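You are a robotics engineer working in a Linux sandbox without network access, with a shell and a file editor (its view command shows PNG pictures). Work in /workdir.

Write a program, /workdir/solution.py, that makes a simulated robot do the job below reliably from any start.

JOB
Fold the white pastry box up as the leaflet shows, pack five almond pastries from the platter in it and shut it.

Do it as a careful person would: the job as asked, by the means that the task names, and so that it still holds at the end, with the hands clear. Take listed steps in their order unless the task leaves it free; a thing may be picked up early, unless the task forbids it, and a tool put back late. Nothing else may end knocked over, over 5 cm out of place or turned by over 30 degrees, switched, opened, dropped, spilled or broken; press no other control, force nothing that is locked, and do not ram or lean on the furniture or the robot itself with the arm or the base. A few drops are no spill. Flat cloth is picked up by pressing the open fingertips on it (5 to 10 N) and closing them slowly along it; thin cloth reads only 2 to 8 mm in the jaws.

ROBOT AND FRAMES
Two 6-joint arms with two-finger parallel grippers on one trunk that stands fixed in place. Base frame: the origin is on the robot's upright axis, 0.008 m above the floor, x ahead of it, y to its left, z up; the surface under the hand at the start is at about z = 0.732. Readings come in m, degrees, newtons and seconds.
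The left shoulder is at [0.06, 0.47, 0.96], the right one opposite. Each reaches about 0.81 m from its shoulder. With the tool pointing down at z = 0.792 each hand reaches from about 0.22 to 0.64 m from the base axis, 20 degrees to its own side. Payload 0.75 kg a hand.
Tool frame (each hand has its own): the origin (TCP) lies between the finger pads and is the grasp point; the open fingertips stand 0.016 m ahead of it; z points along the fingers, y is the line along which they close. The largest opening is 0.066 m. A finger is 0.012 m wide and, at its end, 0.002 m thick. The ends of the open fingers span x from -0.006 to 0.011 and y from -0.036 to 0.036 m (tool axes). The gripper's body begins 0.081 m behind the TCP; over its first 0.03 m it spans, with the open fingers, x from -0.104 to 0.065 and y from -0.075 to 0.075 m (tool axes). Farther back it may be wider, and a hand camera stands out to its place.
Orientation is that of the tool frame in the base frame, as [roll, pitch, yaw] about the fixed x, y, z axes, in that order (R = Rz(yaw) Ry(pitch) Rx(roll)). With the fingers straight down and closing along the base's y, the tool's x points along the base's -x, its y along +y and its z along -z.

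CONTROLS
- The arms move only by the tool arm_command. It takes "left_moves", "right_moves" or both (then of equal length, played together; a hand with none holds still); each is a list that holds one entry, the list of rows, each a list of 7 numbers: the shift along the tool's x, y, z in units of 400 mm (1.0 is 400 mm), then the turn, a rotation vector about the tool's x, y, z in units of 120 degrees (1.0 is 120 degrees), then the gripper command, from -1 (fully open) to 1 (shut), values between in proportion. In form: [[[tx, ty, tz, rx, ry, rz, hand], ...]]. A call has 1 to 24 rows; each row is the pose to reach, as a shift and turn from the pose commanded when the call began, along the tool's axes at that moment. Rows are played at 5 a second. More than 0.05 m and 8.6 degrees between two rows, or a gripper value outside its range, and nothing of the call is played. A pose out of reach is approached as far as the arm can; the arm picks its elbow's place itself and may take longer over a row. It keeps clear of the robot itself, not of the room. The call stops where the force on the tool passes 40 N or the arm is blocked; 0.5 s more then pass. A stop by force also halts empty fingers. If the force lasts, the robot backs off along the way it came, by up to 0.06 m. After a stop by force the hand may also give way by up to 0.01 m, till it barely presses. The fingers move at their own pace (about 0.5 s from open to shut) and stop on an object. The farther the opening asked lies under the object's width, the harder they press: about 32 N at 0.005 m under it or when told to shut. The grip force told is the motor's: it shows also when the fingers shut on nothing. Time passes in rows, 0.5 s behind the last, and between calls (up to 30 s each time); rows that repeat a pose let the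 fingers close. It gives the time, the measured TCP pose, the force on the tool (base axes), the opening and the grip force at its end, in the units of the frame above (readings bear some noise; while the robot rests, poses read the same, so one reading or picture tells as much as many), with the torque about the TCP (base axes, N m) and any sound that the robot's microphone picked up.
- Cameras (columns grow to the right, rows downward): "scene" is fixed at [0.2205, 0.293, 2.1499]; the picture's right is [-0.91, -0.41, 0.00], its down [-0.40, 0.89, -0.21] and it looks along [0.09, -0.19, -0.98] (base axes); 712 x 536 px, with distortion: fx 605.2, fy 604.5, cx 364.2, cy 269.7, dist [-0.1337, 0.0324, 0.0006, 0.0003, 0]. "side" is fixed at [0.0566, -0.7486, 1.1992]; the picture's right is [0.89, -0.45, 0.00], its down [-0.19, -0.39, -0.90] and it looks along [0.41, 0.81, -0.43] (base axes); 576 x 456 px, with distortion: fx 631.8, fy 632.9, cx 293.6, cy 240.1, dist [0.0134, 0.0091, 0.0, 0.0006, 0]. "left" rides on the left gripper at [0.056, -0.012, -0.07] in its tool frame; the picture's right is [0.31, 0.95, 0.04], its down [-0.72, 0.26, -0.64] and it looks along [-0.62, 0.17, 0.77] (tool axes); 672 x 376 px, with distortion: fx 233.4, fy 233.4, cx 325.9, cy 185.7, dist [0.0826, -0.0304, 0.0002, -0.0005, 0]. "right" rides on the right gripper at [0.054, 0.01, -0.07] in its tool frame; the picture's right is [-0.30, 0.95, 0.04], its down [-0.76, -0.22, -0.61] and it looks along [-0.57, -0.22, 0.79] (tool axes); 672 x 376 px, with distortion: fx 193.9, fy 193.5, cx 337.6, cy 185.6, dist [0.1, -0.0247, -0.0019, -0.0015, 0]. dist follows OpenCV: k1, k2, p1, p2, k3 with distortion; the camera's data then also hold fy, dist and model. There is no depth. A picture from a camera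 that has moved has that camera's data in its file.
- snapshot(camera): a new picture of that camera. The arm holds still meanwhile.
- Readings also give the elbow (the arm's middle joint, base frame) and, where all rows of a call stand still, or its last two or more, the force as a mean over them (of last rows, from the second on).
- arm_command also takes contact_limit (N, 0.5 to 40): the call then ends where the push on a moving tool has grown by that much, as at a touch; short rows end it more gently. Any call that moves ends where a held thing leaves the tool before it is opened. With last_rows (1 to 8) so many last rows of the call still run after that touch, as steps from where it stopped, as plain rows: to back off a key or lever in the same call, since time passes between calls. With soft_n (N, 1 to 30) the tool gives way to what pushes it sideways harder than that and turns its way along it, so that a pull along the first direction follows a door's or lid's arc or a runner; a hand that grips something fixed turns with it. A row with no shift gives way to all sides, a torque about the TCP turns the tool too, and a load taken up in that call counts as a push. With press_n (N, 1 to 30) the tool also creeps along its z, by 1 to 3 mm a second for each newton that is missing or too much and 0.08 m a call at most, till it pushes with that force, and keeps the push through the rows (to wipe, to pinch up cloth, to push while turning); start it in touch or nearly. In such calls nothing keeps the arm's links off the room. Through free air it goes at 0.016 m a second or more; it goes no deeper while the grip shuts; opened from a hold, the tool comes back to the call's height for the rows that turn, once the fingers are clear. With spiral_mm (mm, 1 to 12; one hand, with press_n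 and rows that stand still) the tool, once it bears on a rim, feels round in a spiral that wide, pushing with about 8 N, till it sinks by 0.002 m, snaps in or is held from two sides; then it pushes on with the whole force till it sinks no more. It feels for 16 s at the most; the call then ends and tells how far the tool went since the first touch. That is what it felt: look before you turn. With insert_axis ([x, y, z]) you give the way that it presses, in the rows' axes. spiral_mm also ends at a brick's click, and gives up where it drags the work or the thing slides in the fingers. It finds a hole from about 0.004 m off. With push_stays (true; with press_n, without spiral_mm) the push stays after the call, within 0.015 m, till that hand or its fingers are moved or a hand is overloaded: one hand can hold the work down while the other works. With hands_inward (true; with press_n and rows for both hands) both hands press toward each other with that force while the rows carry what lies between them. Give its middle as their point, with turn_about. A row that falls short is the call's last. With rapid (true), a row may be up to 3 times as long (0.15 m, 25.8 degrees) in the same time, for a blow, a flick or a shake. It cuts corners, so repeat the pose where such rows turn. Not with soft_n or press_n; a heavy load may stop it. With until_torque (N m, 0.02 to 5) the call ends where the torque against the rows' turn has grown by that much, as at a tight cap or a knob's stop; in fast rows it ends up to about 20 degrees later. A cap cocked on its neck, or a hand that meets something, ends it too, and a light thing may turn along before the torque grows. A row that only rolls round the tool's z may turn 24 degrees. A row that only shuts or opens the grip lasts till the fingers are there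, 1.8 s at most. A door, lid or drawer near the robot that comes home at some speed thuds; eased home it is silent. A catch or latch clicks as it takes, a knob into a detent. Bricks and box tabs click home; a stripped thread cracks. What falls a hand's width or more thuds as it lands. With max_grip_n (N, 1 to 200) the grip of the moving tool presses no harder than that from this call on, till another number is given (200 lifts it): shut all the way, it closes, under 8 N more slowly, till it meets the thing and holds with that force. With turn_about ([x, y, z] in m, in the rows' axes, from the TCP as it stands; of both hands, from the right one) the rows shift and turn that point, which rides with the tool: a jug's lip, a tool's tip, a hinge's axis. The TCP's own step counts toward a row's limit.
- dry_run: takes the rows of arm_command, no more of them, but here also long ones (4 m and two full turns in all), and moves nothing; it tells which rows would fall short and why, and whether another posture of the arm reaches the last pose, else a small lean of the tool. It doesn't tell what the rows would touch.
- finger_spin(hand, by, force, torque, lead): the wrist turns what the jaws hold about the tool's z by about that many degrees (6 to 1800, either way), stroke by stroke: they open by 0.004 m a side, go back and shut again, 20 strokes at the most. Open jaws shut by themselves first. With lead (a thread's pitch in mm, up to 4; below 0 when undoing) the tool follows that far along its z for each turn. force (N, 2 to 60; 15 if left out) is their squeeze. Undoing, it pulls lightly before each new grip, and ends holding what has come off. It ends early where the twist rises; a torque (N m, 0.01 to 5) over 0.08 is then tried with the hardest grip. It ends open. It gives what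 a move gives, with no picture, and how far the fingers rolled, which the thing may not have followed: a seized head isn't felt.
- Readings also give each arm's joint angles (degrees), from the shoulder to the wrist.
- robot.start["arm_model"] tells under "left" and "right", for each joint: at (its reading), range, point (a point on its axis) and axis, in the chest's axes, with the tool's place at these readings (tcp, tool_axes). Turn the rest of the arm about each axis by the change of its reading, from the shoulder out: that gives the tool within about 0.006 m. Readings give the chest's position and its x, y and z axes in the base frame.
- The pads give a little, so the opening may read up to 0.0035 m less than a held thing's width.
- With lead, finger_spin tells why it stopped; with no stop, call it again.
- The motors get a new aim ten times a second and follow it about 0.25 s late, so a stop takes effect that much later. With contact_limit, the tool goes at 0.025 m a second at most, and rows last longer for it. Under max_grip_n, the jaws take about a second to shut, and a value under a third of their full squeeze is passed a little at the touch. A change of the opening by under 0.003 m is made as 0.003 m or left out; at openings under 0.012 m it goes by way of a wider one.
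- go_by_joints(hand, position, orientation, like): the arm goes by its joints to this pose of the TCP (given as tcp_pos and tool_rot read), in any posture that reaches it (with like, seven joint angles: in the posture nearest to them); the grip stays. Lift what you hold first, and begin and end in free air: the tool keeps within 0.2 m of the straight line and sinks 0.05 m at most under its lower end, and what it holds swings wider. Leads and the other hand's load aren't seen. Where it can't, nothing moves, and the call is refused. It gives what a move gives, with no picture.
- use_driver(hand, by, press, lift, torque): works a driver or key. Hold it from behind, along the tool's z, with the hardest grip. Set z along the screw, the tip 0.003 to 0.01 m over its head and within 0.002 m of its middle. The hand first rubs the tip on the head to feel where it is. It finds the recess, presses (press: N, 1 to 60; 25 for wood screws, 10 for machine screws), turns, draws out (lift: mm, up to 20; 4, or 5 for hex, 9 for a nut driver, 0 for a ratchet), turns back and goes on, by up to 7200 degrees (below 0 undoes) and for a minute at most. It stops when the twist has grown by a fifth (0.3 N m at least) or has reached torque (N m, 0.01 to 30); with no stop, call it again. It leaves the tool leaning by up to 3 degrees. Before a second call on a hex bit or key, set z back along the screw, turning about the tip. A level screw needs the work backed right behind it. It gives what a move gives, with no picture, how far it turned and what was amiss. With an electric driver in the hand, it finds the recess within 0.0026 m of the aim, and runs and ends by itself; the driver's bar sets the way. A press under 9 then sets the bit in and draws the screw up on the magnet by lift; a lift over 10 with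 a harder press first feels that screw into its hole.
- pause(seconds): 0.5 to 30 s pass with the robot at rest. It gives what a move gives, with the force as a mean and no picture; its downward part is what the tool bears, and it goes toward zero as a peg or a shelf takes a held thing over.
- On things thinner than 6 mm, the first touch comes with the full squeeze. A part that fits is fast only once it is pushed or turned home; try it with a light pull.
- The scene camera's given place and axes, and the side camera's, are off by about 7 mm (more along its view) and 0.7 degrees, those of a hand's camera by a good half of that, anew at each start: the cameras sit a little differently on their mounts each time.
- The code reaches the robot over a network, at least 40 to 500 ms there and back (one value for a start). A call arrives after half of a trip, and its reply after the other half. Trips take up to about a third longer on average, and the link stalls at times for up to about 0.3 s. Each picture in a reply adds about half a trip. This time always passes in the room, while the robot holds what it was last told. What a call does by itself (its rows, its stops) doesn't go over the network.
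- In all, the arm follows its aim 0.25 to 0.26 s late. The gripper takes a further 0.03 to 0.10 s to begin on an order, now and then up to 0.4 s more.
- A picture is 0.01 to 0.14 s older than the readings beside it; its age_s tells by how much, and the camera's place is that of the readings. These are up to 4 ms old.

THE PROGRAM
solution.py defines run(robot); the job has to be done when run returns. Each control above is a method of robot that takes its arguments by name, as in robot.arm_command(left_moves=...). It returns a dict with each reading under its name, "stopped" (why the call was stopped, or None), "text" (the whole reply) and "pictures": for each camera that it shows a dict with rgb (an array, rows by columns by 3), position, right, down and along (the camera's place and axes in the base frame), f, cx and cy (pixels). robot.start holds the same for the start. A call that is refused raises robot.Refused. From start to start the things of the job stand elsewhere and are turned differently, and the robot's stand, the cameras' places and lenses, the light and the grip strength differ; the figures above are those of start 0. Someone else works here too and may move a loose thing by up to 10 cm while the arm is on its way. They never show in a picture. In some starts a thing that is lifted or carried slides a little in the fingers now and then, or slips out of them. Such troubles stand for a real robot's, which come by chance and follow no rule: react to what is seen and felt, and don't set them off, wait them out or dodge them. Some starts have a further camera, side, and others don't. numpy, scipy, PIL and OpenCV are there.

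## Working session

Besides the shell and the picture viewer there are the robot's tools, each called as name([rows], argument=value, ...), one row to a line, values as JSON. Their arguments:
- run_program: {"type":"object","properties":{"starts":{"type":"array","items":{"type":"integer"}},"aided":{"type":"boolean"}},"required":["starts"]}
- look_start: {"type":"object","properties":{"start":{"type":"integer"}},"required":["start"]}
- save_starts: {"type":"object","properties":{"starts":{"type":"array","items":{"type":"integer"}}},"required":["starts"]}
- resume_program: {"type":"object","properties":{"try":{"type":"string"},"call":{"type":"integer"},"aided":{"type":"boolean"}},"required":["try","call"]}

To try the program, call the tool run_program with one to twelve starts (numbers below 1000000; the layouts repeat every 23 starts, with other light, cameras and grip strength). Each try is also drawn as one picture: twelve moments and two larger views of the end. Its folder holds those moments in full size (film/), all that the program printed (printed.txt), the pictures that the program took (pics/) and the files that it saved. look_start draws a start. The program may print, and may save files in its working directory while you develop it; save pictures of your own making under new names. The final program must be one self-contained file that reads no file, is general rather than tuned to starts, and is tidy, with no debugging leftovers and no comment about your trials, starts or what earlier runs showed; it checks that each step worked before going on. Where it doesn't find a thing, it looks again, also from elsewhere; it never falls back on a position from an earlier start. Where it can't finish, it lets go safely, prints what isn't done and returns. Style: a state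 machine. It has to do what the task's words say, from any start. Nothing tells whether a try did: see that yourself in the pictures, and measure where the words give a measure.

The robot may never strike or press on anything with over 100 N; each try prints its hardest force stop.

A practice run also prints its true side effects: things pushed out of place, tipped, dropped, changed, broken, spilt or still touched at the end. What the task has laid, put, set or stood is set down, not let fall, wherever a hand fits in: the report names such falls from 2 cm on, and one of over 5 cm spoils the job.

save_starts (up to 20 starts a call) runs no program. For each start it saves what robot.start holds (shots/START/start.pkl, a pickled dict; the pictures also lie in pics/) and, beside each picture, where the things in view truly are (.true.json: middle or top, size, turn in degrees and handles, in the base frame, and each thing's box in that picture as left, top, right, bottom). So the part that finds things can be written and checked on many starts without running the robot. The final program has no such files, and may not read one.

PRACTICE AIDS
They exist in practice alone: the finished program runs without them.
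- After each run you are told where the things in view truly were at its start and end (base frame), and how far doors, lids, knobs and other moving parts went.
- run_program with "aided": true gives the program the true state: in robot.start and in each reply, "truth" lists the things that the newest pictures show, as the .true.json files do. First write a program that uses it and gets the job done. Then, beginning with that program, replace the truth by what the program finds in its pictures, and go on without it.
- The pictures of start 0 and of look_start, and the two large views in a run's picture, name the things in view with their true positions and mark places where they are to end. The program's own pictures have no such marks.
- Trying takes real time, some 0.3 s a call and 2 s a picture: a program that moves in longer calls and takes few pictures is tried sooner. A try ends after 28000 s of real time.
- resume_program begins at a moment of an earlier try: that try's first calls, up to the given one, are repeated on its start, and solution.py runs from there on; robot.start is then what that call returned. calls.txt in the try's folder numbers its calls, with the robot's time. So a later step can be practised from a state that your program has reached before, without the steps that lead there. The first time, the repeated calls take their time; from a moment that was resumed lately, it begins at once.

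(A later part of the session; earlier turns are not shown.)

```bash
cd /workdir && cat src/base.py src/kin.py src/view.py src/arm.py
```

```text
import collections
import enum
import itertools
import re

import numpy as np
import cv2
from scipy import ndimage, optimize
from scipy.spatial.transform import Rotation

HANDS = ("left", "right")
TIP = 0.016
OPEN = 0.066
UP = np.array([0.0, 0.0, 1.0])
DOWN = np.diag([-1.0, 1.0, -1.0])


def vec(*a):
    return np.array(a, float)


def unit(v):
    return v / np.linalg.norm(v)


def turn(axis, degrees):
    x, y, z = unit(np.asarray(axis, float))
    K, a = np.array([[0, -z, y], [z, 0, -x], [-y, x, 0]]), np.radians(degrees)[..., None, None]
    return np.eye(3) + np.sin(a) * K + (1 - np.cos(a)) * K @ K


def rotvec(R):
    return Rotation.from_matrix(R).as_rotvec(degrees=True)


def frame(R=np.eye(3), p=(0, 0, 0)):
    T = np.zeros((*R.shape[:-2], 4, 4))
    T[..., :3, :3], T[..., :3, 3], T[..., 3, 3] = R, p, 1
    return T


def inv(T):
    return frame(T[:3, :3].T, -T[:3, :3].T @ T[:3, 3])


def apply(T, P):
    return np.asarray(P, float) @ T[:3, :3].T + T[:3, 3]


def about(point, axis, degrees):
    R = turn(axis, degrees)
    return frame(R, np.asarray(point) - R @ np.asarray(point))


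def shift(*p):
    return frame(p=np.ravel(p))


def blend(A, B, t):
    R = A[:3, :3] @ Rotation.from_rotvec(t * rotvec(A[:3, :3].T @ B[:3, :3]), degrees=True).as_matrix()
    return frame(R, (1 - t) * A[:3, 3] + t * B[:3, 3])


def tool_axes(z, y):
    z = unit(np.asarray(z, float))
    y = unit(y - z * np.dot(y, z))
    return np.column_stack([np.cross(y, z), y, z])


def sin(degrees):
    return np.sin(np.radians(degrees))


def cos(degrees):
    return np.cos(np.radians(degrees))


def motion(x):
    """A turn (rotation vector, degrees) and a shift (mm) as a frame."""
    return frame(Rotation.from_rotvec(x[:3], degrees=True).as_matrix(), np.asarray(x[3:]) / 1000)


def amounts(T):
    return np.r_[rotvec(T[:3, :3]), 1000 * T[:3, 3]]


class Chain:
    """Kinematics of one arm; poses are those of the point between the fingertips."""

    USED = [0, 1, 3, 4, 5, 6]

    def __init__(self, model, chest):
        self.at = np.array(model["at"])[self.USED]
        self.range = np.array(model["range"])[self.USED]
        points = apply(chest, model["point"])[self.USED]
        axes = (np.array(model["axis"]) @ chest[:3, :3].T)[self.USED]
        R = Rotation.from_matrix(np.array(model["tool_axes"]).T).as_matrix()
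        tip = chest @ frame(R, model["tcp"]) @ shift(0, 0, TIP)
        undo, self.points, self.axes = np.eye(4), [], []
        for point, axis, angle in zip(points, axes, self.at):
            self.points.append(apply(undo, point))
            self.axes.append(np.round(undo[:3, :3] @ axis))
            undo = undo @ about(point, axis, -angle)
        self.shoulder = points[1]
        upper = self.points[2] - self.points[1]
        self.upper, self.bend = np.linalg.norm(upper), np.arctan2(upper[0], upper[2])
        self.fore = np.linalg.norm(points[4] - points[2])
        self.hand = np.linalg.norm(tip[:3, 3] - points[4])
        self.home = frame(np.round((undo @ tip)[:3, :3]), (undo @ tip)[:3, 3])

    def links(self, q):
        """How each link has moved from the zero posture, for one posture or many."""
        T, out = np.eye(4), []
        for point, axis, angle in zip(self.points, self.axes, np.transpose(q)):
            T = T @ about(point, axis, angle)
            out.append(T)
        return out

    def forward(self, q):
        return self.links(q)[-1] @ self.home

    def jacobian(self, q):
        links = self.links(q)
        tip = (links[-1] @ self.home)[:3, 3]
        axes = np.array([T[:3, :3] @ a for T, a in zip(links, self.axes)])
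        points = np.array([apply(T, p) for T, p in zip(links, self.points)])
        return np.vstack([np.cross(axes, tip - points).T, axes.T])

    def weight(self, q):
        """Rough torque of gravity on the shoulder and the elbow."""
        links = self.links(q)
        elbow, wrist = apply(links[2], self.points[2]), apply(links[4], self.points[4])
        masses = ((0.8, (self.shoulder + 2 * elbow) / 3), (0.73, (elbow + wrist) / 2),
                  (0.8, apply(links[-1] @ self.home, [0, 0, -0.12])))
        out = links[0][:3, 0]
        return [9.81 * sum(m * (p - joint) @ out for m, p in masses[k:])
                for k, joint in enumerate((self.shoulder, elbow))]

    def inverse(self, T, near=None):
        """Joint angles for a pose, elbow up, or None if it is out of reach."""
        d = T[:3, 3] - self.hand * T[:3, 2] - self.shoulder
        a, b, c = self.upper, self.fore, np.linalg.norm(d)
        if not abs(a - b) < c < a + b:
            return None
        lean = np.arctan2(np.hypot(d[0], d[1]), d[2]) - np.arccos((a * a + c * c - b * b) / (2 * a * c))
        elbow = np.pi - np.arccos((a * a + b * b - c * c) / (2 * a * b))
        q = np.degrees([np.arctan2(d[1], d[0]) * self.axes[0][2], lean - self.bend, elbow + self.bend])
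        M = (turn(self.axes[0], q[0]) @ turn(self.axes[1], q[1] + q[2])).T @ T[:3, :3] @ self.home[:3, :3].T
        roll, spin = np.arctan2(M[1, 2], M[0, 2]), np.arctan2(M[2, 1], -M[2, 0])
        roll, pitch, spin = np.degrees([roll, np.arccos(np.clip(M[2, 2], -1, 1)), spin])
        signs = vec(self.axes[3][2], 1, self.axes[5][2])
        options = [np.r_[q, (signs * w + 180) % 360 - 180]
                   for w in ((roll, pitch, spin), (roll + 180, -pitch, spin + 180))]
        if near is None:
            return options[0]
        return min(options, key=lambda o: np.abs(o - near).max())




class View:
    """One picture with its lens; `pose` is the camera's frame in the base frame."""

    def __init__(self, picture):
        self.rgb = cv2.GaussianBlur(np.asarray(picture["rgb"]).astype(np.float32), (0, 0), 0.6)
        axes = np.column_stack([picture["right"], picture["down"], picture["along"]])
        self.pose = frame(Rotation.from_matrix(axes).as_matrix(), picture["position"])
        self.focal = vec(picture["f"], picture.get("fy", picture["f"]))
        self.centre = vec(picture["cx"], picture["cy"])
        self.dist = np.asarray(picture.get("dist", np.zeros(5)), float)
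        self.size = vec(self.rgb.shape[1], self.rgb.shape[0])
        radii = np.arange(0, 3, 0.01)
        self.widest = radii[self.bend(np.outer(radii, (1, 0)))[:, 0].argmax()]
        self.posture = self.palette = None

    def bend(self, xy):
        k1, k2, p1, p2, k3 = self.dist
        x, y = xy[..., 0], xy[..., 1]
        r = x * x + y * y
        gain = 1 + r * (k1 + r * (k2 + r * k3))
        return np.stack([x * gain + 2 * p1 * x * y + p2 * (r + 2 * x * x),
                         y * gain + p1 * (r + 2 * y * y) + 2 * p2 * x * y], -1)

    def pixels(self, points):
        P = apply(inv(self.pose), points)
        xy = P[..., :2] / np.maximum(P[..., 2:], 1e-4)
        over = np.maximum(np.linalg.norm(xy, axis=-1, keepdims=True) / self.widest, 1)
        return self.bend(xy / over) * over * self.focal + self.centre

    def inside(self, pixels):
        return ((pixels > 2) & (pixels < self.size - 3)).all(-1)

    def colours(self, pixels):
        """The colours at these pixels; black outside the picture."""
        return sample(self.rgb, pixels) * self.inside(pixels)[..., None]


def sample(image, pixels, kind=cv2.INTER_LINEAR):
    flat = np.clip(pixels.reshape(-1, 2), -9, 9999).astype(np.float32)
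    count = len(flat)
    flat = np.resize(flat, (count // 1000 + 1, 1000, 2))
    out = cv2.remap(image, flat, None, kind, borderMode=cv2.BORDER_REPLICATE)
    return out.reshape(-1, *image.shape[2:])[:count].reshape(*pixels.shape[:-1], *image.shape[2:])


def ramp(x, low, high):
    return np.clip((x - low) / (high - low), 0, 1).astype(np.float32)


class Palette:
    """How a camera shows the white card and the wooden table."""

    def __init__(self, colours):
        colours = colours.reshape(-1, 3)
        colours = colours[colours[:, 0] > 0.4 * np.percentile(colours[:, 0], 98)]
        tint = colours[:, 2] / colours[:, 0]
        split = np.percentile(tint, (3, 97)).mean()
        for _ in range(10):
            split = (tint[tint < split].mean() + tint[tint > split].mean()) / 2
        pale = colours[tint > split]
        self.wood = np.median(colours[tint < split], axis=0)
        self.card = np.median(pale[pale[:, 0] >= np.median(pale[:, 0])], axis=0)

    def white(self, rgb):
        """1 on well-lit card, 0 on wood and on black."""
        mix = vec(-self.wood[2] / self.wood[0], 0, 1)
        return (rgb @ mix / (self.card @ mix)).astype(np.float32)

    def tan(self, rgb):
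        """1 on wood, more on crust, 0 on anything colourless."""
        mix = vec(0.5, 0.5, -1) / self.card
        return (rgb @ mix / (self.wood @ mix)).astype(np.float32)

    def bright(self, rgb):
        return rgb[..., 0] / self.card[0]

    def grey(self, rgb):
        """1 on anything colourless, 0 on wood."""
        return self.white(rgb) / np.maximum(self.bright(rgb), 0.05)


class Map:
    """A picture laid out on the xy plane of `pose`, between two corners."""

    def __init__(self, view, pose, low, high, cell=0.002):
        self.pose, self.low, self.cell = pose, vec(*low), cell
        self.eye = apply(inv(pose), view.pose[:3, 3])
        x, y = np.meshgrid(np.arange(low[0], high[0], cell), np.arange(low[1], high[1], cell))
        self.points = apply(pose, np.stack([x, y, 0 * x], -1))
        self.rgb = view.colours(view.pixels(self.points))
        if view.palette:
            self.white, self.bright = view.palette.white(self.rgb), view.palette.bright(self.rgb)
            self.tan, grey = view.palette.tan(self.rgb), ramp(view.palette.grey(self.rgb), 0.3, 0.7)
            self.card = grey * ramp(self.bright, 0.3, 0.5)
            self.wood = (1 - grey) * ramp(self.bright, 0.15, 0.3)

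    def cells(self, points):
        """Where the camera sees these points against the plane."""
        P = apply(inv(self.pose), points) - self.eye
        return (self.eye[:2] + P[..., :2] * self.eye[2] / np.maximum(-P[..., 2:], 0.02) - self.low) / self.cell

    def draw(self, faces):
        """An image of the labels of (label, corners) faces, the later ones on top."""
        image = np.zeros(self.rgb.shape[:2], np.uint8)
        for label, corners in faces:
            cv2.fillPoly(image, [np.round(16 * self.cells(corners)).astype(np.int32)], label, shift=4)
        return image

    def find(self, evidence, weights, size, yaws):
        """The best score and pose of a stencil `weights(x, y)` that reaches `size` from its middle."""
        n = int(size / self.cell)
        x, y = np.meshgrid(*[np.arange(-n, n + 1) * self.cell] * 2)
        options = []
        for yaw in yaws:
            stencil = weights(x * cos(yaw) + y * sin(yaw), y * cos(yaw) - x * sin(yaw)).astype(np.float32)
            _, best, _, at = cv2.minMaxLoc(cv2.filter2D(evidence, -1, stencil, borderType=cv2.BORDER_REPLICATE))
            options.append((best, frame(self.pose[:3, :3] @ turn(UP, yaw), self.points[at[::-1]])))
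        return max(options, key=lambda option: option[0])

    def match(self, evidence, stencil, reach):
        """The best sum of the evidence under a stencil that is shifted by up to `reach`, and that shift."""
        n = int(reach / self.cell)
        sums = cv2.matchTemplate(cv2.copyMakeBorder(evidence, n, n, n, n, cv2.BORDER_CONSTANT), stencil, cv2.TM_CCORR)
        _, best, _, at = cv2.minMaxLoc(sums)
        return best, shift(self.pose[:3, :2] @ (vec(*at) - n) * self.cell)


class Trouble(Exception):
    """A step did not work out."""


class Arm:
    """One arm: its calibration, its last command and its last reading."""

    STIFFNESS = vec(3.0, 4.0, 3.5, 2.0, 2.5, 0.5)
    HAND = vec([3, 3, -8, 8], [3, -3, -8, 8], [1, 9, -34, 14], [1, -9, -34, 14], [0, 13, -66, 21], [0, -13, -66, 21],
               [0, -57, -114, 28], [0, -25, -117, 30], [0, 25, -117, 30], [0, 57, -114, 28], [55, 0, -94, 22],
               [-86, 0, -128, 33], [-48, 0, -138, 22], [0, 0, -150, 36], [0, 0, -190, 32]) / 1000

    def __init__(self, name, start):
        self.name = name
        self.chain = Chain(start["arm_model"][name], frame(np.array(start["chest axes"]).T, start["chest position"]))
        self.offset, self.grasp = np.zeros(6), np.eye(4)
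        self.read(start)
        self.mount = self.told_mount = inv(self.chain.forward(self.q)) @ View(start["pictures"][name]).pose
        self.aim_gap = self.gap
        self.assume(self.q)

    def read(self, reply):
        R = Rotation.from_euler("xyz", reply[self.name + "_tool_rot"], degrees=True).as_matrix()
        angles = np.array(reply[self.name + "_joint angles"])[Chain.USED]
        q = self.chain.inverse(frame(R, reply[self.name + "_tcp_pos"]) @ shift(0, 0, TIP), angles)
        self.q = angles if q is None or np.abs(q - angles).max() > 1.5 else q
        self.gap = reply[self.name + "_finger_gap"]
        self.grip = reply[self.name + "_finger_force"]
        self.force = np.array(reply[self.name + "_ft_force"])

    def assume(self, q):
        """Take q as what the motors are now told."""
        self.told, self.wanted = q.copy(), self.q.copy()
        self.slack, self.trim = np.full(6, 0.5), np.zeros(6)
        self.aim, self.aim_push = self.tips, np.zeros(3)

    @property
    def pose(self):
        return self.chain.forward(self.q + self.offset)

    @property
    def tips(self):
        """The frame that the steps are planned in: between the fingertips, y closing, z going in."""
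        return self.pose @ inv(self.grasp)

    def angles(self, T):
        q = self.chain.inverse(T)
        return None if q is None else q - self.offset

    def margin(self, q):
        """Degrees to the nearest joint limit or to a stretched elbow or wrist; negative out of reach."""
        if q is None:
            return -90.0
        return min((q - self.chain.range[:, 0]).min(), (self.chain.range[:, 1] - q).min(), q[4] - 8, q[2] - 22)

    def balls(self, q, gap):
        """Balls (x, y, z, radius) that fill out the fingers (the first six), the hand and the forearm."""
        links = self.chain.links(np.asarray(q) + self.offset)
        hand = self.HAND + np.outer([1, -1] * 3 + [0] * (len(self.HAND) - 6), (0, gap / 2, 0, 0))
        parts = ((links[5] @ self.chain.home, hand),
                 (links[2], np.c_[np.linspace(self.chain.points[2], self.chain.points[4], 6), [0.045] * 6]))
        centres = np.concatenate([P[:, :3] @ T[..., :3, :3].swapaxes(-1, -2) + T[..., None, :3, 3] for T, P in parts], -2)
        radii = np.concatenate([P[:, 3:] for _, P in parts])
        return np.concatenate([centres, np.broadcast_to(radii, (*centres.shape[:-1], 1))], -1)

    def lag(self, q):
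        """How far friction leaves each joint off its command, going up and going down."""
        shoulder, elbow = self.chain.weight(q)
        return (vec(-0.15, 0.2, 0.25 * elbow - 0.85, -0.3, -0.3, -0.3),
                vec(0.15, 0.25 * shoulder + 0.55, 0.3 * elbow - 0.1, 0.3, 0.3, 0.3))

    def command(self, T, push):
        """Motor angles that bring the tool to T with the given push, allowing for friction."""
        q = self.angles(T @ self.grasp)
        if self.margin(q) < -4 or np.abs(q - self.wanted).max() > 90:
            self.assume(self.told)
            raise Trouble(f"a pose is out of the {self.name} arm's reach")
        self.slack = np.clip(self.slack - (q - self.wanted) / 0.12, 0, 1)
        rising, falling = self.lag(q)
        self.wanted, self.aim, self.aim_push = q, T, push
        load = self.chain.jacobian(q)[:3].T @ push / self.STIFFNESS
        slack = 0.5 + (self.slack - 0.5) * np.interp(-push[2], (0, 10), (1.0, 0.45))
        q = q - rising - slack * (falling - rising) + load + self.trim
        return np.clip(q, self.chain.range[:, 0] + 0.5, self.chain.range[:, 1] - 0.5)


class Path:
    """Steps (pose, finger gap, push) for one arm, five a second."""

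    def __init__(self, arm):
        self.arm, self.steps = arm, []

    @property
    def end(self):
        return self.steps[-1] if self.steps else (self.arm.aim, self.arm.aim_gap, self.arm.aim_push)

    def to(self, T=None, gap=None, push=None, step=0.035, degrees=7.0, rows=1):
        A, gap0, push0 = self.end
        T, gap = A if T is None else T, gap0 if gap is None else gap
        push = push0 if push is None else np.asarray(push, float) * np.ones(3)
        rows = int(np.ceil(max(rows, np.linalg.norm(T[:3, 3] - A[:3, 3]) / step,
                               np.linalg.norm(rotvec(A[:3, :3].T @ T[:3, :3])) / degrees)))
        for t in np.arange(1, rows + 1) / rows:
            self.steps.append((blend(A, T, t), gap0 + t * (gap - gap0), push0 + t * (push - push0)))
        return self


class Rig:
    """Both arms and the cameras."""

    def __init__(self, robot):
        self.robot = robot
        self.left, self.right = self.arms = [Arm(name, robot.start) for name in HANDS]
        self.heard = ""

    def take(self, reply):
        for arm in self.arms:
            arm.read(reply)
        self.heard += " ".join(line for line in reply["text"].split("\n") if line.startswith("heard"))
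        return reply

    def rows(self, arm, motors, gaps):
        home, rows = inv(arm.chain.forward(arm.told) @ shift(0, 0, -TIP)), []
        for q, gap in zip(motors, gaps):
            D = home @ arm.chain.forward(q) @ shift(0, 0, -TIP)
            rows.append([*(D[:3, 3] / 0.4).tolist(), *(rotvec(D[:3, :3]) / 120).tolist(),
                         float(np.clip(1 - 2 * gap / OPEN, -1, 1))])
        arm.told, arm.aim_gap = motors[-1], gaps[-1]
        return [rows]

    def play(self, *paths, sliding=True, **options):
        """Play the paths together; with `sliding`, what is between the fingers may give way."""
        count = max(len(path.steps) for path in paths)
        tracks = [[np.r_[path.arm.told, path.arm.aim_gap]] for path in paths]
        for k in range(count):
            goals, parts = [], 1
            for path, track in zip(paths, tracks):
                T, gap, push = path.steps[k] if k < len(path.steps) else path.end
                goals.append(np.r_[path.arm.command(T, push), gap])
                A, B = (path.arm.chain.forward(q[:6]) @ shift(0, 0, -TIP) for q in (track[-1], goals[-1]))
                parts = max(parts, np.linalg.norm(B[:3, 3] - A[:3, 3]) / 0.046,
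                            np.linalg.norm(rotvec(A[:3, :3].T @ B[:3, :3])) / 7.8)
            for goal, track in zip(goals, tracks):
                track.extend(np.linspace(track[-1], goal, int(np.ceil(parts)) + 1)[1:])
        k = 1
        while k < len(tracks[0]):
            moves = {}
            for path, track in zip(paths, tracks):
                part = np.array(track[k:k + 24])
                moves[path.arm.name + "_moves"] = self.rows(path.arm, part[:, :6], part[:, 6])
            reply = self.take(self.robot.arm_command(**moves, **options))
            if "out of reach" in reply["text"]:
                for path in paths:
                    path.arm.assume(path.arm.q)
                raise Trouble("an arm fell short of its aim")
            if not reply["stopped"]:
                k += 24
            elif sliding and "left the tool" in reply["text"]:
                row = re.search(r"in row (\d+)", reply["text"])
                k += int(row.group(1)) if row else 24
                for path in paths:
                    path.arm.told = path.arm.q
            else:
                for path in paths:
                    path.arm.assume(path.arm.q)
                raise Trouble(str(reply["stopped"]))

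    def jump(self, arm, q, halvings=2):
        """Go straight to these joint angles, which also makes the command known exactly."""
        told = q - np.where(q > arm.q, *arm.lag(q))
        tcp = arm.chain.forward(told) @ shift(0, 0, -TIP)
        try:
            reply = self.take(self.robot.go_by_joints(
                hand=arm.name, position=tcp[:3, 3].tolist(), like=np.insert(told, 2, 0).tolist(),
                orientation=Rotation.from_matrix(tcp[:3, :3]).as_euler("xyz", degrees=True).tolist()))
        except self.robot.Refused as refusal:
            if not halvings:
                raise Trouble(str(refusal))
            for part in ((arm.q + q) / 2, q):
                self.jump(arm, part, halvings - 1)
            return
        arm.assume(arm.q if reply["stopped"] else told)
        if reply["stopped"]:
            raise Trouble(str(reply["stopped"]))
```

```bash
cd /workdir && cat src/box.py src/room.py
```

```text
CARD = 0.003
HALF = CARD / 2


def mirrored(half):
    return half + [(-x, y) for x, y in half[::-1]]


def blank():
    """The die-cut blank: name -> (parent, hinge point, outward direction, outline), flat, in mm.

    x runs from the near side to the far side, y from the front wall to the lid.
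    """
    parts = {
        "floor": (None, (0, 0), (0, 1), mirrored([(111.5, -91.6), (111.5, 91.6)])),
        "front": ("floor", (0, -91.6), (0, -1), mirrored([(111.5, -140.8), (111.5, -91.6)])),
        "rim": ("front", (0, -140.8), (0, -1), mirrored([(109.2, -147.5), (109.2, -140.8)])),
        "inner": ("rim", (0, -147.5), (0, -1),
                  mirrored([(45, -195.1), (45, -198.2), (78, -198.2), (78, -195.1), (106.4, -195.1), (108.9, -147.5)])),
        "back": ("floor", (0, 91.6), (0, 1), mirrored([(111.5, 91.6), (111.5, 140.8)])),
        "lid": ("back", (0, 140.8), (0, 1), mirrored([(107.5, 140.8), (107.5, 314)])),
        "flap": ("lid", (0, 314), (0, 1), mirrored([(102.7, 314), (91, 355.3)])),
    }
    for side, s in (("near", -1), ("far", 1)):
        for name, parent, hinge, out, outline in (
                ("side", "floor", (111.5, 0), (1, 0), [(111.5, -88.2), (161.1, -88.2), (161.1, 88.2), (111.5, 88.2)]),
                ("front ear", side + " side", (136.8, -88.2), (0, -1),
                 [(113.8, -148.6), (149, -148.6), (159.2, -130), (159.2, -88.2), (113.8, -88.2)]),
                ("back ear", side + " side", (136.8, 88.2), (0, 1),
                 [(113.8, 88.2), (159.2, 88.2), (159.2, 126), (149, 144.4), (113.8, 144.4)]),
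                ("wing", "lid", (106.6, 227.5), (1, 0),
                 [(106.6, 146), (118, 149.5), (128, 158), (138.2, 171.9), (148.5, 191.2), (148.5, 291.7), (106.6, 307.8)])):
            parts[f"{side} {name}"] = (parent, (s * hinge[0], hinge[1]), (s * out[0], out[1]),
                                       [(s * x, y) for x, y in outline][::s])
    return parts


class Panel:
    """A stiff part of the blank. Its frame: x along its crease, y across the panel, z to the box's inside."""

    def __init__(self, parent, hinge, out, outline):
        self.parent = parent
        self.flat = frame(tool_axes(UP, vec(*out, 0)), vec(*hinge, 0) / 1000)
        self.outline = apply(inv(self.flat), np.c_[outline, np.zeros(len(outline))] / 1000)
        self.length = self.outline[:, 1].max()
        marks, ways = [], []
        for a, b in zip(self.outline, np.roll(self.outline, -1, 0)):
            count = int(np.linalg.norm(b - a) / 0.004)
            marks.extend(np.linspace(a, b, count + 1)[1:-1])
            ways.extend([unit(b - a)] * (count - 1))
        self.marks, self.ways = np.array(marks), np.array(ways)


PANELS = {name: Panel(*data) for name, data in blank().items()}


class Box:
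    """Where the box's floor is and how far each crease is bent."""

    def __init__(self, pose, angles=None):
        self.pose = pose
        self.angles = {name: 0.0 for name in PANELS} | (angles or {})

    def crease(self, name):
        """The frame that the panel would have if its own crease were flat."""
        parent = PANELS[name].parent
        return self.pose if parent is None else self.panel(parent) @ inv(PANELS[parent].flat) @ PANELS[name].flat

    def panel(self, name):
        return self.crease(name) @ frame(turn((1, 0, 0), self.angles[name]))

    def bent(self, angles):
        return Box(self.pose, self.angles | angles)

    def faces(self, eye):
        """For each panel, the frame of the face that is seen from the eye."""
        frames = {name: self.panel(name) for name in PANELS}
        return {name: T @ shift(0, 0, np.copysign(HALF, (eye - T[:3, 3]) @ T[:3, 2])) for name, T in frames.items()}

    def drawing(self, eye):
        """The (label, corners) of the faces seen from the eye, hindmost first."""
        faces = [(k, apply(T, PANELS[name].outline)) for k, (name, T) in enumerate(self.faces(eye).items(), 1)]
        return sorted(faces, key=lambda face: face[1][:, 2].mean() - 0.1 * np.linalg.norm(face[1].mean(0) - eye))

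    def blocks(self):
        return [block(self.panel(name), panel.outline.min(0), panel.outline.max(0)) for name, panel in PANELS.items()]

    def rim(self):
        """Points along the edges of all panels."""
        return np.vstack([apply(self.panel(name), np.linspace(panel.outline, np.roll(panel.outline, 1, 0), 8).reshape(-1, 3))
                          for name, panel in PANELS.items()])


class Pastry:
    """A pastry: its frame (x along it, z up, in its middle) and its length, width and height."""

    SIZE = vec(0.099, 0.0345, 0.0235)

    def __init__(self, pose, size):
        self.pose, self.size = pose, np.asarray(size, float)

    def hold(self, tilt):
        """Fingers across the pastry, their tips close over what it lies on."""
        depth = (self.size[2] / 2 - 0.003 - self.size[1] / 2 * abs(sin(tilt))) / cos(tilt)
        return self.pose @ frame(turn((1, 0, 0), tilt) @ DOWN) @ shift(0, 0, depth)

    def rolled(self, angle):
        """The pastry rolled about its length and raised so that it rests on its edge."""
        rise = (self.size[1] * abs(sin(angle)) - self.size[2] * (1 - cos(angle))) / 2
        return Pastry(self.pose @ frame(turn((1, 0, 0), angle), (0, 0, rise)), self.size)

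    def lies_at(self, slot):
        D = inv(slot.pose) @ self.pose
        return abs(D[0, 3]) < 0.014 and abs(D[1, 3]) < 0.012 and abs(D[1, 0]) < sin(14)


def block(pose, low, high):
    return inv(pose), np.asarray(low, float), np.asarray(high, float)


def clearance(balls, blocks):
    """Least distance between balls (x, y, z, radius) and blocks."""
    least = 1.0
    for undo, low, high in blocks:
        P = apply(undo, balls[:, :3])
        out = np.maximum(low - P, P - high)
        least = min(least, (np.linalg.norm(np.maximum(out, 0), axis=1) + np.minimum(out.max(1), 0) - balls[:, 3]).min())
    return least


def grasp(flip, lean):
    """The tool's pose in the frame of a step: turned over or not, and leaning about the closing line."""
    return (shift(0, 0, -0.0049 * abs(sin(lean))) @ frame(turn((0, 1, 0), lean) @ turn(UP, 180 * flip))
            @ shift(-0.0033, 0, 0))


def spaced(frames, density=1):
    """Frames along the way through the given ones, not far apart and not needlessly close."""
    def apart(A, B):
        return density * max(np.linalg.norm(B[:3, 3] - A[:3, 3]) / 0.04, np.linalg.norm(rotvec(A[:3, :3].T @ B[:3, :3])) / 14)

    out = [frames[0]]
    for B in frames[1:]:
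        A, count = out[-1], int(apart(out[-1], B))
        if apart(A, B) > 0.45 or B is frames[-1]:
            out += [blend(A, B, t) for t in np.arange(1, count + 1) / (count + 1)] + [B]
    return out


class Task:
    """The frames that a hand is to go through, led by one that lies `above` the first (a height or a vector).

    The tool may lean by up to `lean`, or by the angles listed there. The hand keeps off the box if that is `solid`.
    Meanwhile the other hand stands at the end of the task `partner`.
    """

    def __init__(self, arm, frames, gap, lean=0, above=0.06, solid=True, partner=None):
        self.arm, self.gap, self.solid, self.partner = arm, gap, solid, partner
        leans = sorted(range(-lean, lean + 1, 10) if np.isscalar(lean) else lean, key=abs)
        self.grasps = [(abs(lean) / 150, grasp(flip, lean)) for lean in leans for flip in (0, 1)]
        self.frames = [shift(above * UP if np.isscalar(above) else above) @ frames[0], *frames]
        self.samples = spaced(self.frames)


class Cramped(Trouble):
    """The box has to stand elsewhere for this step; the arguments are the poses that lead there."""


class Stuck(Trouble):
    """There is no place for the box where this step can be done."""


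class Mover(Rig):
    """Brings the hands to their work without touching anything on the way."""

    PARK = vec(-65, -10, 100, 0, 90, 0)
    BODY = [block(np.eye(4), (-0.3, -0.63, 0.775), (0.187, 0.63, 0.836))] + [
        block(shift(0.06, y, 0.83), (-0.1, -0.1, 0), (0.135, 0.1, 0.06)) for y in (-0.47, 0.47)]

    def __init__(self, robot):
        super().__init__(robot)
        self.box, self.origin, self.table, self.things = None, None, 0.74, []

    def other(self, arm):
        return self.right if arm is self.left else self.left

    def ease(self, arm, postures, gap, blocks, fingers=False, beside=None):
        """How comfortable a run of postures is: 1 with ample room, below 0 if it can't be done.

        The fingers count against the blocks and the table only if `fingers` is set; `beside` is the other arm.
        """
        if np.abs(np.diff(postures, axis=0)).max(initial=0) > 70:
            return -9.0
        margin = min(arm.margin(q) for q in postures) / 10
        if margin < 0:
            return margin - 2
        balls = arm.balls(postures, gap)
        body, balls = balls[:, 0 if fingers else 6:].reshape(-1, 4), balls.reshape(-1, 4)
        room = min(clearance(balls, self.BODY + self.things), (body[:, 2] - body[:, 3]).min() - self.table + 0.01,
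                   clearance(body, blocks) + 0.01)
        if beside is not None:
            apart = np.linalg.norm(balls[:, None, :3] - beside[:, :3], axis=2) - balls[:, 3:] - beside[:, 3]
            room = min(room, apart.min() + 0.005)
        return min(1.0, margin, room / 0.015)

    def choose(self, task, move=np.eye(4), beside=None, least=-99.0):
        """The best way to hold the tool through a task, the box being moved by `move`: (worth, ease, grasp)."""
        arm, best = task.arm, (-99.0, -99.0, None)
        blocks = Box(move @ self.box.pose, self.box.angles).blocks() if task.solid else []
        if task.partner and beside is None:
            other, G = task.partner.arm, self.choose(task.partner, move)[2]
            if G is None:
                return best
            beside = other.balls(other.angles(move @ task.partner.frames[-1] @ G), task.partner.gap)
        for cost, G in task.grasps:
            if best[0] > 1 - cost:
                break
            postures = list(itertools.takewhile(lambda q: q is not None and arm.margin(q) / 10 > least,
                                                (arm.angles(move @ F @ G) for F in task.samples)))
            if len(postures) == len(task.samples):
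                ease = self.ease(arm, postures, task.gap, blocks, beside=beside)
                worth = ease - cost - abs(postures[0][5] - arm.q[5]) / 4000
                best = max(best, (worth, ease, G), key=lambda option: option[0])
        return best

    def aside(self, arm):
        other = self.other(arm)
        return other.balls(other.q, other.gap)

    def travel(self, arm, goal):
        """Go to these joint angles, by a detour if the straight way is not free."""
        beside, gap, blocks = self.aside(arm), max(arm.gap, arm.aim_gap), self.box.blocks() if self.box else []

        def raised(q, up, back):
            T = arm.chain.forward(q + arm.offset)
            inward = unit((arm.chain.shoulder - T[:3, 3]) * (1, 1, 0))
            return arm.angles(shift(up * UP + back * inward) @ T)

        def ease(stops):
            if any(q is None for q in stops):
                return -9.0
            way = [q for a, b in zip(stops, stops[1:]) for q in np.linspace(a, b, int(np.abs(b - a).max() / 1.5) + 3)]
            return self.ease(arm, way or stops, gap, blocks, True, beside)

        enough, ways = min(0.9, ease([arm.q]), ease([goal])) - 0.05, []
        for rise in [None] + [(up, back) for up in (0.05, 0.11, 0.18) for back in (0, 0.06)]:
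            middle = [raised(q, *rise) for q in (arm.q, goal)] if rise else []
            for stops in [middle[:1], middle[1:], middle][:1 + len(middle)]:
                ways.append((ease([arm.q, *stops, goal]), stops))
                if ways[-1][0] >= enough:
                    break
            if ways[-1][0] >= enough:
                break
        worth, stops = max(ways, key=lambda way: way[0])
        if worth < min(0, enough):
            raise Trouble(f"the {arm.name} arm has no free way")
        for q in stops + [goal]:
            self.jump(arm, q)

    def park(self, *arms):
        for arm in arms:
            if np.abs(arm.q - self.PARK).max() > 8:
                self.travel(arm, self.PARK)

    def best_place(self, tasks, place, low, high, passable=lambda pose: True):
        """Search the poses `place(*x)` for one near x = 0 where these tasks are easy: the ease, and the poses that lead there."""
        here, rim = self.box.pose, apply(inv(self.box.pose), self.box.rim())
        low_points = [apply(inv(here), F[:3, 3]) for task in tasks for F in task.samples if F[2, 3] < self.table + 0.05]

        def spare(pose):
            return clearance(np.pad(apply(pose, rim), ((0, 0), (0, 1))), self.BODY + self.things)

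        def on_table(pose):
            u, v, _ = apply(inv(self.origin) @ pose, [vec(0, 0, 0), *low_points]).T
            return -0.065 < u[0] < 0.16 and -0.35 < v[0] < 0.14 and u.min() > -0.174

        def way_to(pose):
            if on_table(pose) and spare(pose) > enough:
                corners = [frame(A[:3, :3], (B[0, 3], C[1, 3], A[2, 3])) for A, B, C in itertools.product((here, pose), repeat=3)][1:-1]
                for way in [[pose]] + [[corner, pose] for corner in corners]:
                    if all(spare(F) > enough - 0.002 and passable(F) for F in spaced([here, *way], 3)):
                        return way

        random, enough, best = np.random.default_rng(0), min(0.01, spare(here) - 0.001), (-9.0, -9.0, [], 0 * vec(*low))
        for count, scale in ((500, None), (80, 0.15), (60, 0.07), (40, 0.03)):
            xs = best[3] + random.normal(0, scale, (count, len(low))) * (vec(*high) - low) if scale else random.uniform(low, high, (count, len(low)))
            for x in sorted(np.clip(xs, low, high), key=np.linalg.norm):
                cost, ease, pose = np.linalg.norm(x) / 400, 0.8, place(*x)
                way = ease - cost > best[0] and way_to(pose)
                for task in tasks:
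                    if way and ease - cost > best[0]:
                        ease = min(ease, self.choose(task, pose @ inv(here), least=best[0] + cost)[1])
                if way and ease - cost - 2 * max(0, 0.3 - ease) > best[0]:
                    best = ease - cost - 2 * max(0, 0.3 - ease), ease, way, x
        return best[1:3]

    def make_room(self, *tasks):
        """Make sure that the box stands where the hands can do these tasks."""
        def place(x, y, yaw):
            return shift(x / 1000, y / 1000, 0) @ self.box.pose @ frame(turn(UP, yaw / 4))

        now = min(self.choose(task)[1] for task in tasks)
        if now < 0.3:
            ease, way = self.best_place(tasks, place, (-130, -280, -110), (130, 200, 110))
            if ease > max(-0.1, now + 0.4 * (now > -0.05)):
                raise Cramped(*way)
        if now < -0.1:
            raise Stuck("there is no room for the hands")

    def approach(self, task, alone=True):
        """Bring the hand to the first frame of the task, held so that it can go through all of them."""
        arm, other = task.arm, self.other(task.arm)
        if alone:
            self.make_room(task)
        if not self.engaged(other) and self.choose(task, beside=self.aside(arm) + (0, 0, 0, 0.04))[0] < self.choose(task)[0]:
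            self.park(other)
        _, ease, G = self.choose(task, beside=self.aside(arm))
        if ease < -0.3:
            raise Trouble(f"the {arm.name} hand has no room")
        self.travel(arm, arm.angles(shift(0.004 * UP) @ task.frames[0] @ G))
        arm.grasp = G
        arm.aim = arm.tips
        return Path(arm).to(task.frames[0], task.gap).to().to()

    def withdraw(self, arm, gap=None, by=0.06):
        """Let go, take the load off and draw the fingers back."""
        back = unit(UP - arm.pose[:3, 2])
        path = Path(arm).to(gap=gap, push=0, rows=2).to()
        self.play(path.to(shift(0.008 * back) @ arm.aim, rows=2).to(shift(by * back) @ arm.aim, step=0.02))

    def engaged(self, arm):
        """Whether the fingers are at the box or down at the table."""
        fingers = arm.balls(arm.q, arm.gap)[:6]
        return arm.pose[2, 3] < self.table + 0.045 or bool(self.box) and clearance(fingers, self.box.blocks()) < 0.008

    def let_go(self, *arms):
        """Open the hands a little and draw them back from whatever they are at."""
        for arm in arms:
            for by in (0.07, 0.04, 0.02):
                try:
                    if self.engaged(arm):
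                        self.play(Path(arm).to(arm.tips, min(OPEN, arm.gap + 0.016), push=0, rows=3), max_grip_n=200)
                        self.withdraw(arm, by=by)
                except Trouble:
                    continue
```

```bash
cd /workdir && cat src/see.py src/watch.py
```

```text
def hidden(points, eye, balls):
    """Which points the balls hide from the eye."""
    rays, centres = points - eye, balls[:, :3] - eye
    nearest = rays[:, None] * np.clip(rays @ centres.T / (rays ** 2).sum(1)[:, None], 0, 1)[..., None]
    return (np.linalg.norm(nearest - centres, axis=2) < balls[:, 3]).any(1)


def around(view, box, margin, cell):
    """A map of the table under and round the box."""
    pose = frame(tool_axes(UP, np.cross(UP, box.pose[:3, 0])), box.pose[:3, 3])
    rim = apply(inv(pose), box.rim())[:, :2]
    return Map(view, pose, rim.min(0) - margin, rim.max(0) + margin, cell)


def search_box(view, box, reach, yaws):
    """The box shifted and turned on the table to where it covers the most card and the least wood."""
    chart, options = around(view, box, reach + 0.05, 0.005), []
    evidence = np.dstack([chart.card * ramp(chart.bright, 0.4, 0.8) - chart.wood, chart.wood])
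    for yaw in yaws:
        turned = Box(about(box.pose[:3, 3], UP, yaw) @ box.pose, box.angles)
        stencil = (chart.draw(turned.drawing(view.pose[:3, 3])) > 0).astype(np.float32)
        score, move = chart.match(evidence, np.dstack([stencil - cv2.blur(stencil, (9, 9)), -0.25 * stencil]), reach)
        options.append((score, move @ turned.pose))
    return Box(max(options, key=lambda option: option[0])[1], box.angles)


def edge_marks(box, eye, along=0.0):
    return np.vstack([apply(T, PANELS[name].marks + along * PANELS[name].ways) for name, T in box.faces(eye).items()])


def outline(view, box):
    """Which edge marks lie on the box's outline in this view, their pixels and their outward normals."""
    eye, chart = view.pose[:3, 3], around(view, box, 0.08, 0.002)
    image, marks, ahead = chart.draw(box.drawing(eye)), edge_marks(box, eye), edge_marks(box, eye, 1e-4)
    labels = np.concatenate([[k] * len(panel.marks) for k, panel in enumerate(PANELS.values(), 1)])

    def across(a, b):
        return (b - a)[:, ::-1] * (1, -1) / (np.linalg.norm(b - a, axis=1, keepdims=True) + 1e-12)

    cells, pixels = chart.cells(marks), view.pixels(marks)
    normals = across(cells, chart.cells(ahead))
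    seen = {k: sample(image, cells + k * normals, cv2.INTER_NEAREST) for k in (-4, -2, 2, 4)}
    side = sum(s * ((seen[2 * s] == 0) & (seen[4 * s] == 0) & (seen[-2 * s] == labels)) for s in (-1, 1))
    keep = np.flatnonzero((side != 0) & view.inside(pixels))
    return keep, pixels[keep], -(side[:, None] * across(pixels, view.pixels(ahead)))[keep]


def find_edges(view, box, radius):
    """Seek the card's edge within `radius` pixels of the outline: marks, pixels found, normals, and marks in plain view."""
    keep, pixels, normals = outline(view, box)
    steps = np.arange(-radius - 3, radius + 3.01, 0.25)
    rgb = view.colours(pixels[:, None] + normals[:, None] * steps[:, None])
    white, bright = view.palette.white(rgb), view.palette.bright(rgb)
    wood = (view.palette.grey(rgb) < 0.45) & (bright > 0.22)
    drop, steps = (white[:, 8:-16] - white[:, 16:-8]) * wood[:, 24:], steps[12:-12]
    peak = drop.max(1, keepdims=True)
    weights = np.maximum(drop - 0.6 * peak, 0) * (np.abs(steps - steps[drop.argmax(1), None]) < 2)
    offsets, found = weights @ steps / (weights.sum(1) + 1e-9), peak[:, 0] > 0.15
    plain = wood[:, len(steps) // 2 + 24] | (bright[:, len(steps) // 2:][:, :25].min(1) > 0.5)
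    return keep[found], (pixels + normals * offsets[:, None])[found], normals[found], plain.sum()


def refit(misfit, x, spread, wide, narrow):
    """One least-squares step, x being about 0 within `spread`, that ever more plays down misfits over `narrow`."""
    errors, step = misfit(x), 0 * x
    J = np.column_stack([(misfit(x + 0.01 * e) - errors) / 0.01 for e in np.eye(len(x))])
    for scale in np.geomspace(wide, narrow, 10):
        weighted, prior = J.T / (1 + ((errors + J @ step) / scale) ** 2), (scale / 2 / spread) ** 2
        step = -np.linalg.solve(weighted @ J + np.diag(prior), weighted @ errors + prior * x)
    return x + step, weighted @ J


def align(model, views, spread, radii):
    """Fit the box `model(x)` to the views, x being about 0 within `spread`.

    Gives x, its information matrix, and how many marks fit and are in plain view.
    """
    x = np.zeros(len(spread))
    for radius in radii:
        edges = [find_edges(view, model(x), radius) for view in views]

        def misfit(x):
            box = model(x)
            return np.concatenate([((view.pixels(edge_marks(box, view.pose[:3, 3])[keep]) - found) * normals).sum(1)
                                   for view, (keep, found, normals, _) in zip(views, edges)])

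        x, information = refit(misfit, x, spread / 3, radius, max(0.6, radius / 6))
    return x, information, (np.abs(misfit(x)) < 1).sum(), sum(edge[3] for edge in edges)


def beyond(x, y, half, corner=0.0):
    """How far points lie outside a rectangle with rounded corners."""
    a, b = np.abs(x) - half[0] + corner, np.abs(y) - half[1] + corner
    return np.hypot(np.maximum(a, 0), np.maximum(b, 0)) + np.minimum(np.maximum(a, b), 0) - corner


def contrast(half, corner, inner, outer):
    """A stencil: the mean of a band inside a rectangle's edge less that of a band outside it."""
    def weights(x, y):
        d = beyond(x, y, half, corner)
        inside, outside = ramp(-d, 0, 0.002) * (d > -inner), ramp(d, 0, 0.002) * ramp(outer - d, 0, 0.002)
        return inside / inside.sum() - outside / outside.sum()
    return weights


def find_platter(view, table):
    """The platter's frame and half size, or None."""
    chart = Map(view, shift(0, 0, table + 0.006), (0.15, -0.6), (0.85, 0.3), 0.003)
    plain, options = 1 - ramp(chart.tan, 0.2, 0.8) - chart.card * ramp(chart.bright, 0.6, 0.8) / 2, []
    for half in np.outer((0.94, 0.97, 1, 1.03, 1.06), (0.166, 0.074)):
        options.append((*chart.find(plain, contrast(half, 0, 0.015, 0.012), 0.21, range(0, 180, 2)), half))
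    score, pose, half = max(options, key=lambda option: option[0])
    return (pose, half) if score > 0.3 else None


def find_leaflet(view, box):
    """The leaflet, which stands leaning back, as a list of one block or none."""
    chart = Map(view, shift(0, 0, box.pose[2, 3]), (0.3, -0.45), (0.85, 0.9), 0.003)
    taken = ndimage.binary_dilation(chart.draw(box.drawing(view.pose[:3, 3])), iterations=2)
    parts, count = ndimage.label(ndimage.binary_opening((chart.card > 0.6) & (chart.bright > 0.6) & ~taken, iterations=2))
    sizes = np.bincount(parts.ravel(), minlength=2)[1:]
    if sizes.max() < 500:
        return []
    sheet = ndimage.binary_fill_holes(parts == 1 + sizes.argmax())
    edge, options = chart.points[sheet & ~ndimage.binary_erosion(sheet)], []
    for yaw in range(-50, 51):
        P = edge @ turn(UP, yaw)
        options.append((P[P[:, 0] < P[:, 0].min() + 0.008], yaw))
    foot, yaw = max(options, key=lambda option: len(option[0]))
    pose = frame(turn(UP, yaw)) @ shift(foot[:, 0].min(), 0, foot[0, 2]) @ frame(turn((0, 1, 0), 25))
    return [block(pose, (0, foot[:, 1].min() - 0.005, 0), (0.3, foot[:, 1].max() + 0.005, 0.3))]


class Watcher(Mover):
    """Finds the things, calibrates the arms and the cameras on the flat blank, and keeps track of the box."""

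    ARM_SPREAD = vec(1.5, 0.6, 0.6, 3, 3, 3, 0.4, 0.4, 0.4, 4, 4, 4)

    def __init__(self, robot):
        super().__init__(robot)
        self.scene_mount, self.palettes, self.platter, self.leaflet = np.eye(4), {}, None, []
        self.lenses = {camera: View(robot.start["pictures"][camera]) for camera in ("scene", *HANDS)}

    def look(self, camera):
        view = View(self.robot.snapshot(camera=camera)["pictures"][camera])
        if camera in HANDS:
            arm = self.arms[HANDS.index(camera)]
            view.posture = arm.chain.inverse(view.pose @ inv(arm.told_mount), arm.q)
            view.pose = arm.chain.forward(view.posture + arm.offset) @ arm.mount
        else:
            view.pose = view.pose @ self.scene_mount
        view.palette = self.palettes.get(camera)
        if view.palette is None:
            chart = around(view, self.box, 0.08, 0.005) if self.box else Map(
                view, shift(0, 0, self.table), (0.25, -0.35), (0.62, 0.55), 0.005)
            view.palette = Palette(chart.rgb)
        return view

    def sighting(self, arm, target, heading, slope, distance, roll=0):
        """Joint angles that show the target in the part of the hand's picture that the fingers leave free."""
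        sight = tool_axes(arm.mount[:3, 2] - 0.3 * arm.mount[:3, 1], vec(0, 1, 0))
        R = turn(UP, heading) @ turn((0, 1, 0), slope - 90) @ DOWN @ turn(UP, roll)
        return arm.angles(frame(R, target - distance * R[:, 2]) @ inv(frame(sight, arm.mount[:3, 3])))

    def find_blank(self):
        """Look over the table for the flat blank and what stands round it; gives the view."""
        self.park(*self.arms)
        view = self.look("scene")
        rough = search_box(view, Box(shift(0.42, 0.15, self.table)), 0.25, range(-48, 49, 4))
        x, _, fitting, plain = align(lambda x: Box(rough.pose @ motion([0, 0, *x])), [view], vec(3, 10, 10, 10), (6, 3, 2))
        if fitting < max(150, 0.7 * plain):
            raise Trouble("the flat box is not to be seen")
        self.box, self.palettes["scene"] = Box(rough.pose @ motion([0, 0, *x])), view.palette
        self.survey(view)
        return view

    def survey(self, view):
        self.origin, self.table = self.box.pose, self.box.pose[2, 3] - HALF
        self.leaflet, self.platter = find_leaflet(view, self.box), find_platter(view, self.table)
        if self.platter is None:
            raise Trouble("the platter is not to be seen")
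        pose, half = self.platter
        self.things = self.leaflet + [block(pose, (*-half, -0.006), (*half, 0.024))]

    def sight_blank(self, view, box, radii):
        """The blank's pose in the camera's frame and the weights of that measurement, or None."""
        guess = inv(view.pose) @ box.pose
        x, information, fitting, plain = align(lambda x: Box(view.pose @ motion(x) @ guess), [view],
                                               vec(4, 4, 4, 20, 20, 20), radii)
        if fitting < max(50, 0.75 * plain):
            return None
        covariance = np.linalg.inv(information + 1e-4 * np.eye(6)) + np.diag(vec(0.05, 0.05, 0.05, 0.3, 0.3, 0.3) ** 2)
        return motion(x) @ guess, np.linalg.cholesky(np.linalg.inv(covariance)).T

    def survey_postures(self, arm, count):
        """Postures, as unlike each other as can be, from which the hand's camera sees the blank."""
        random, options = np.random.default_rng(0), []
        for _ in range(3000):
            target = apply(self.box.pose, random.uniform((-0.08, -0.14, 0), (0.08, 0.12, 0)))
            q = self.sighting(arm, target, *random.uniform((-180, 40, 0.22, -50), (180, 80, 0.36, 50)))
            if arm.margin(q) > 12 and len(options) < 120:
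                T, balls = arm.chain.forward(q), arm.balls(q, OPEN)
                if T[2, 2] < -0.6 and T[2, 3] > self.table + 0.09 and clearance(balls, self.BODY + self.things) > 0.045:
                    options.append((T[2, 3], q))
        if len(options) < count:
            raise Trouble(f"the {arm.name} hand can't get a view of the box")
        postures, scale = np.array([q for _, q in sorted(options, key=lambda option: -option[0])]), vec(2, 2, 1.5, 1.5, 1.5, 0.6)
        chosen = [postures[0]]
        while len(chosen) < count:
            chosen.append(postures[np.linalg.norm((postures[:, None] - chosen) * scale, axis=2).min(1).argmax()])
        for k in range(1, count):
            chosen[k:] = sorted(chosen[k:], key=lambda q: np.abs(q - chosen[k - 1]).max())
        return chosen

    def adjust(self, sights, x):
        """Fit the joints' offsets, the cameras' mounts and the blank's pose to all sights; gives the misfit of each."""
        def misfit(x):
            blank, parts = self.origin @ motion([0, 0, *x[24:]]), dict(zip(self.arms, x[:24].reshape(2, 2, 6)))
            out = []
            for arm, view, seen, weights in sights:
                camera = arm.chain.forward(view.posture + parts[arm][0]) @ arm.told_mount @ motion(parts[arm][1])
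                out.append(weights @ amounts(inv(camera) @ blank @ inv(seen)))
            return np.concatenate(out)

        for _ in range(2):
            x[:] = refit(misfit, x, np.r_[self.ARM_SPREAD, self.ARM_SPREAD, 2, 25, 25, 25], 30, 2)[0]
        for arm, (offset, mount) in zip(self.arms, x[:24].reshape(2, 2, 6)):
            arm.offset, arm.mount = offset, arm.told_mount @ motion(mount)
        self.box = Box(self.origin @ motion([0, 0, *x[24:]]))
        return np.abs(misfit(x)).reshape(-1, 6).max(1)

    def calibrate(self):
        """Look at the blank from many postures, to learn where the fingers and the cameras truly are."""
        scene, sights = self.find_blank(), []
        before, x = self.box, np.zeros(28)
        for arm in self.arms:
            for q in self.survey_postures(arm, 12):
                self.travel(arm, q)
                self.take(self.robot.pause(seconds=0.5))
                view = self.look(arm.name)
                rough = sum(sight[0] is arm for sight in sights) < 4
                seen = None if rough else self.sight_blank(view, self.box, (8, 5, 3, 2))
                seen = seen or self.sight_blank(view, search_box(view, self.box, 0.07, range(-9, 10, 3)), (20, 12, 8, 5, 3, 2))
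                if seen:
                    sights.append((arm, view, *seen))
                    misfits = self.adjust(sights, x)
                self.note('sight %s' % (seen and misfits.round(1)[-3:]))
            self.park(arm)
        for arm in self.arms:
            good = [sight[1] for k, sight in enumerate(sights) if sight[0] is arm and misfits[k] < 5]
            if len(good) < 7:
                raise Trouble(f"the {arm.name} hand's views of the box don't agree")
            self.palettes[arm.name] = Palette(np.vstack([around(view, self.box, 0.08, 0.01).rgb for view in good]))
        self.scene_mount = self.scene_mount @ self.scene_error(scene, before)
        calibrated = self.box.pose
        view = self.find_blank()
        if np.abs(amounts(inv(calibrated) @ self.box.pose)[2:5]).max() > 1.5:
            raise Trouble("the box was moved while it was being looked at")
        self.box = Box(calibrated)
        self.survey(view)

    def scene_error(self, view, box):
        """The least change of the scene camera's pose that puts the blank, seen as `box`, where the arms found it."""
        seen = self.sight_blank(view, box, (3, 2, 2))
        if seen is None:
            raise Trouble("the flat box is not to be seen")

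        def misfit(x):
            error = amounts(inv(view.pose @ motion(x)) @ self.box.pose @ inv(seen[0]))
            return np.r_[5 * seen[1] @ error, x / (0.7, 0.7, 0.7, 7, 7, 14)]

        return motion(optimize.least_squares(misfit, np.zeros(6)).x)

    def lookout(self, arm):
        """Bring the hand to where its camera sees the box from the side and leaves the scene camera's view free."""
        points, lens, eye = self.box.rim()[::5], self.lenses[arm.name], self.lenses["scene"].pose[:3, 3]
        middle, beside = points.mean(0), self.aside(arm)
        facing = rotvec(self.box.pose[:3, :3])[2] + (-15 if arm is self.left else 75)

        def worth(q):
            if arm.margin(q) < 10:
                return -9.0
            lens.pose, balls = arm.chain.forward(q + arm.offset) @ arm.mount, arm.balls(q, arm.gap)
            shown = lens.inside(lens.pixels(points)) & ~hidden(points, lens.pose[:3, 3], balls[:6])
            best = middle - 0.3 * vec(cos(45) * cos(facing), cos(45) * sin(facing), -sin(45))
            return (shown.mean() - hidden(points, eye, balls + (0, 0, 0, 0.01)).mean()
                    - 1.5 * np.linalg.norm(lens.pose[:3, 3] - best) - np.abs(q - arm.q).max() / 3000)

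        options = [self.sighting(arm, middle, facing + swing, *rest) for swing, *rest in itertools.product(
            range(-45, 46, 15), (40, 50, 60), (0.3, 0.37), (-150, -100, -50, 0, 50, 100, 150))]
        for q in sorted(options, key=worth, reverse=True):
            if self.ease(arm, [q], arm.gap, self.box.blocks(), True, beside) == 1:
                if worth(q) > worth(arm.q) + 0.08:
                    self.travel(arm, q)
                return

    def see(self, *arms):
        """Look at the box from above and with these hands, and bring its model up to date."""
        for arm in arms:
            self.lookout(arm)
        self.take(self.robot.pause(seconds=0.6))
        self.track([self.look(camera) for camera in ["scene"] + [arm.name for arm in arms]])
        return self.box
```

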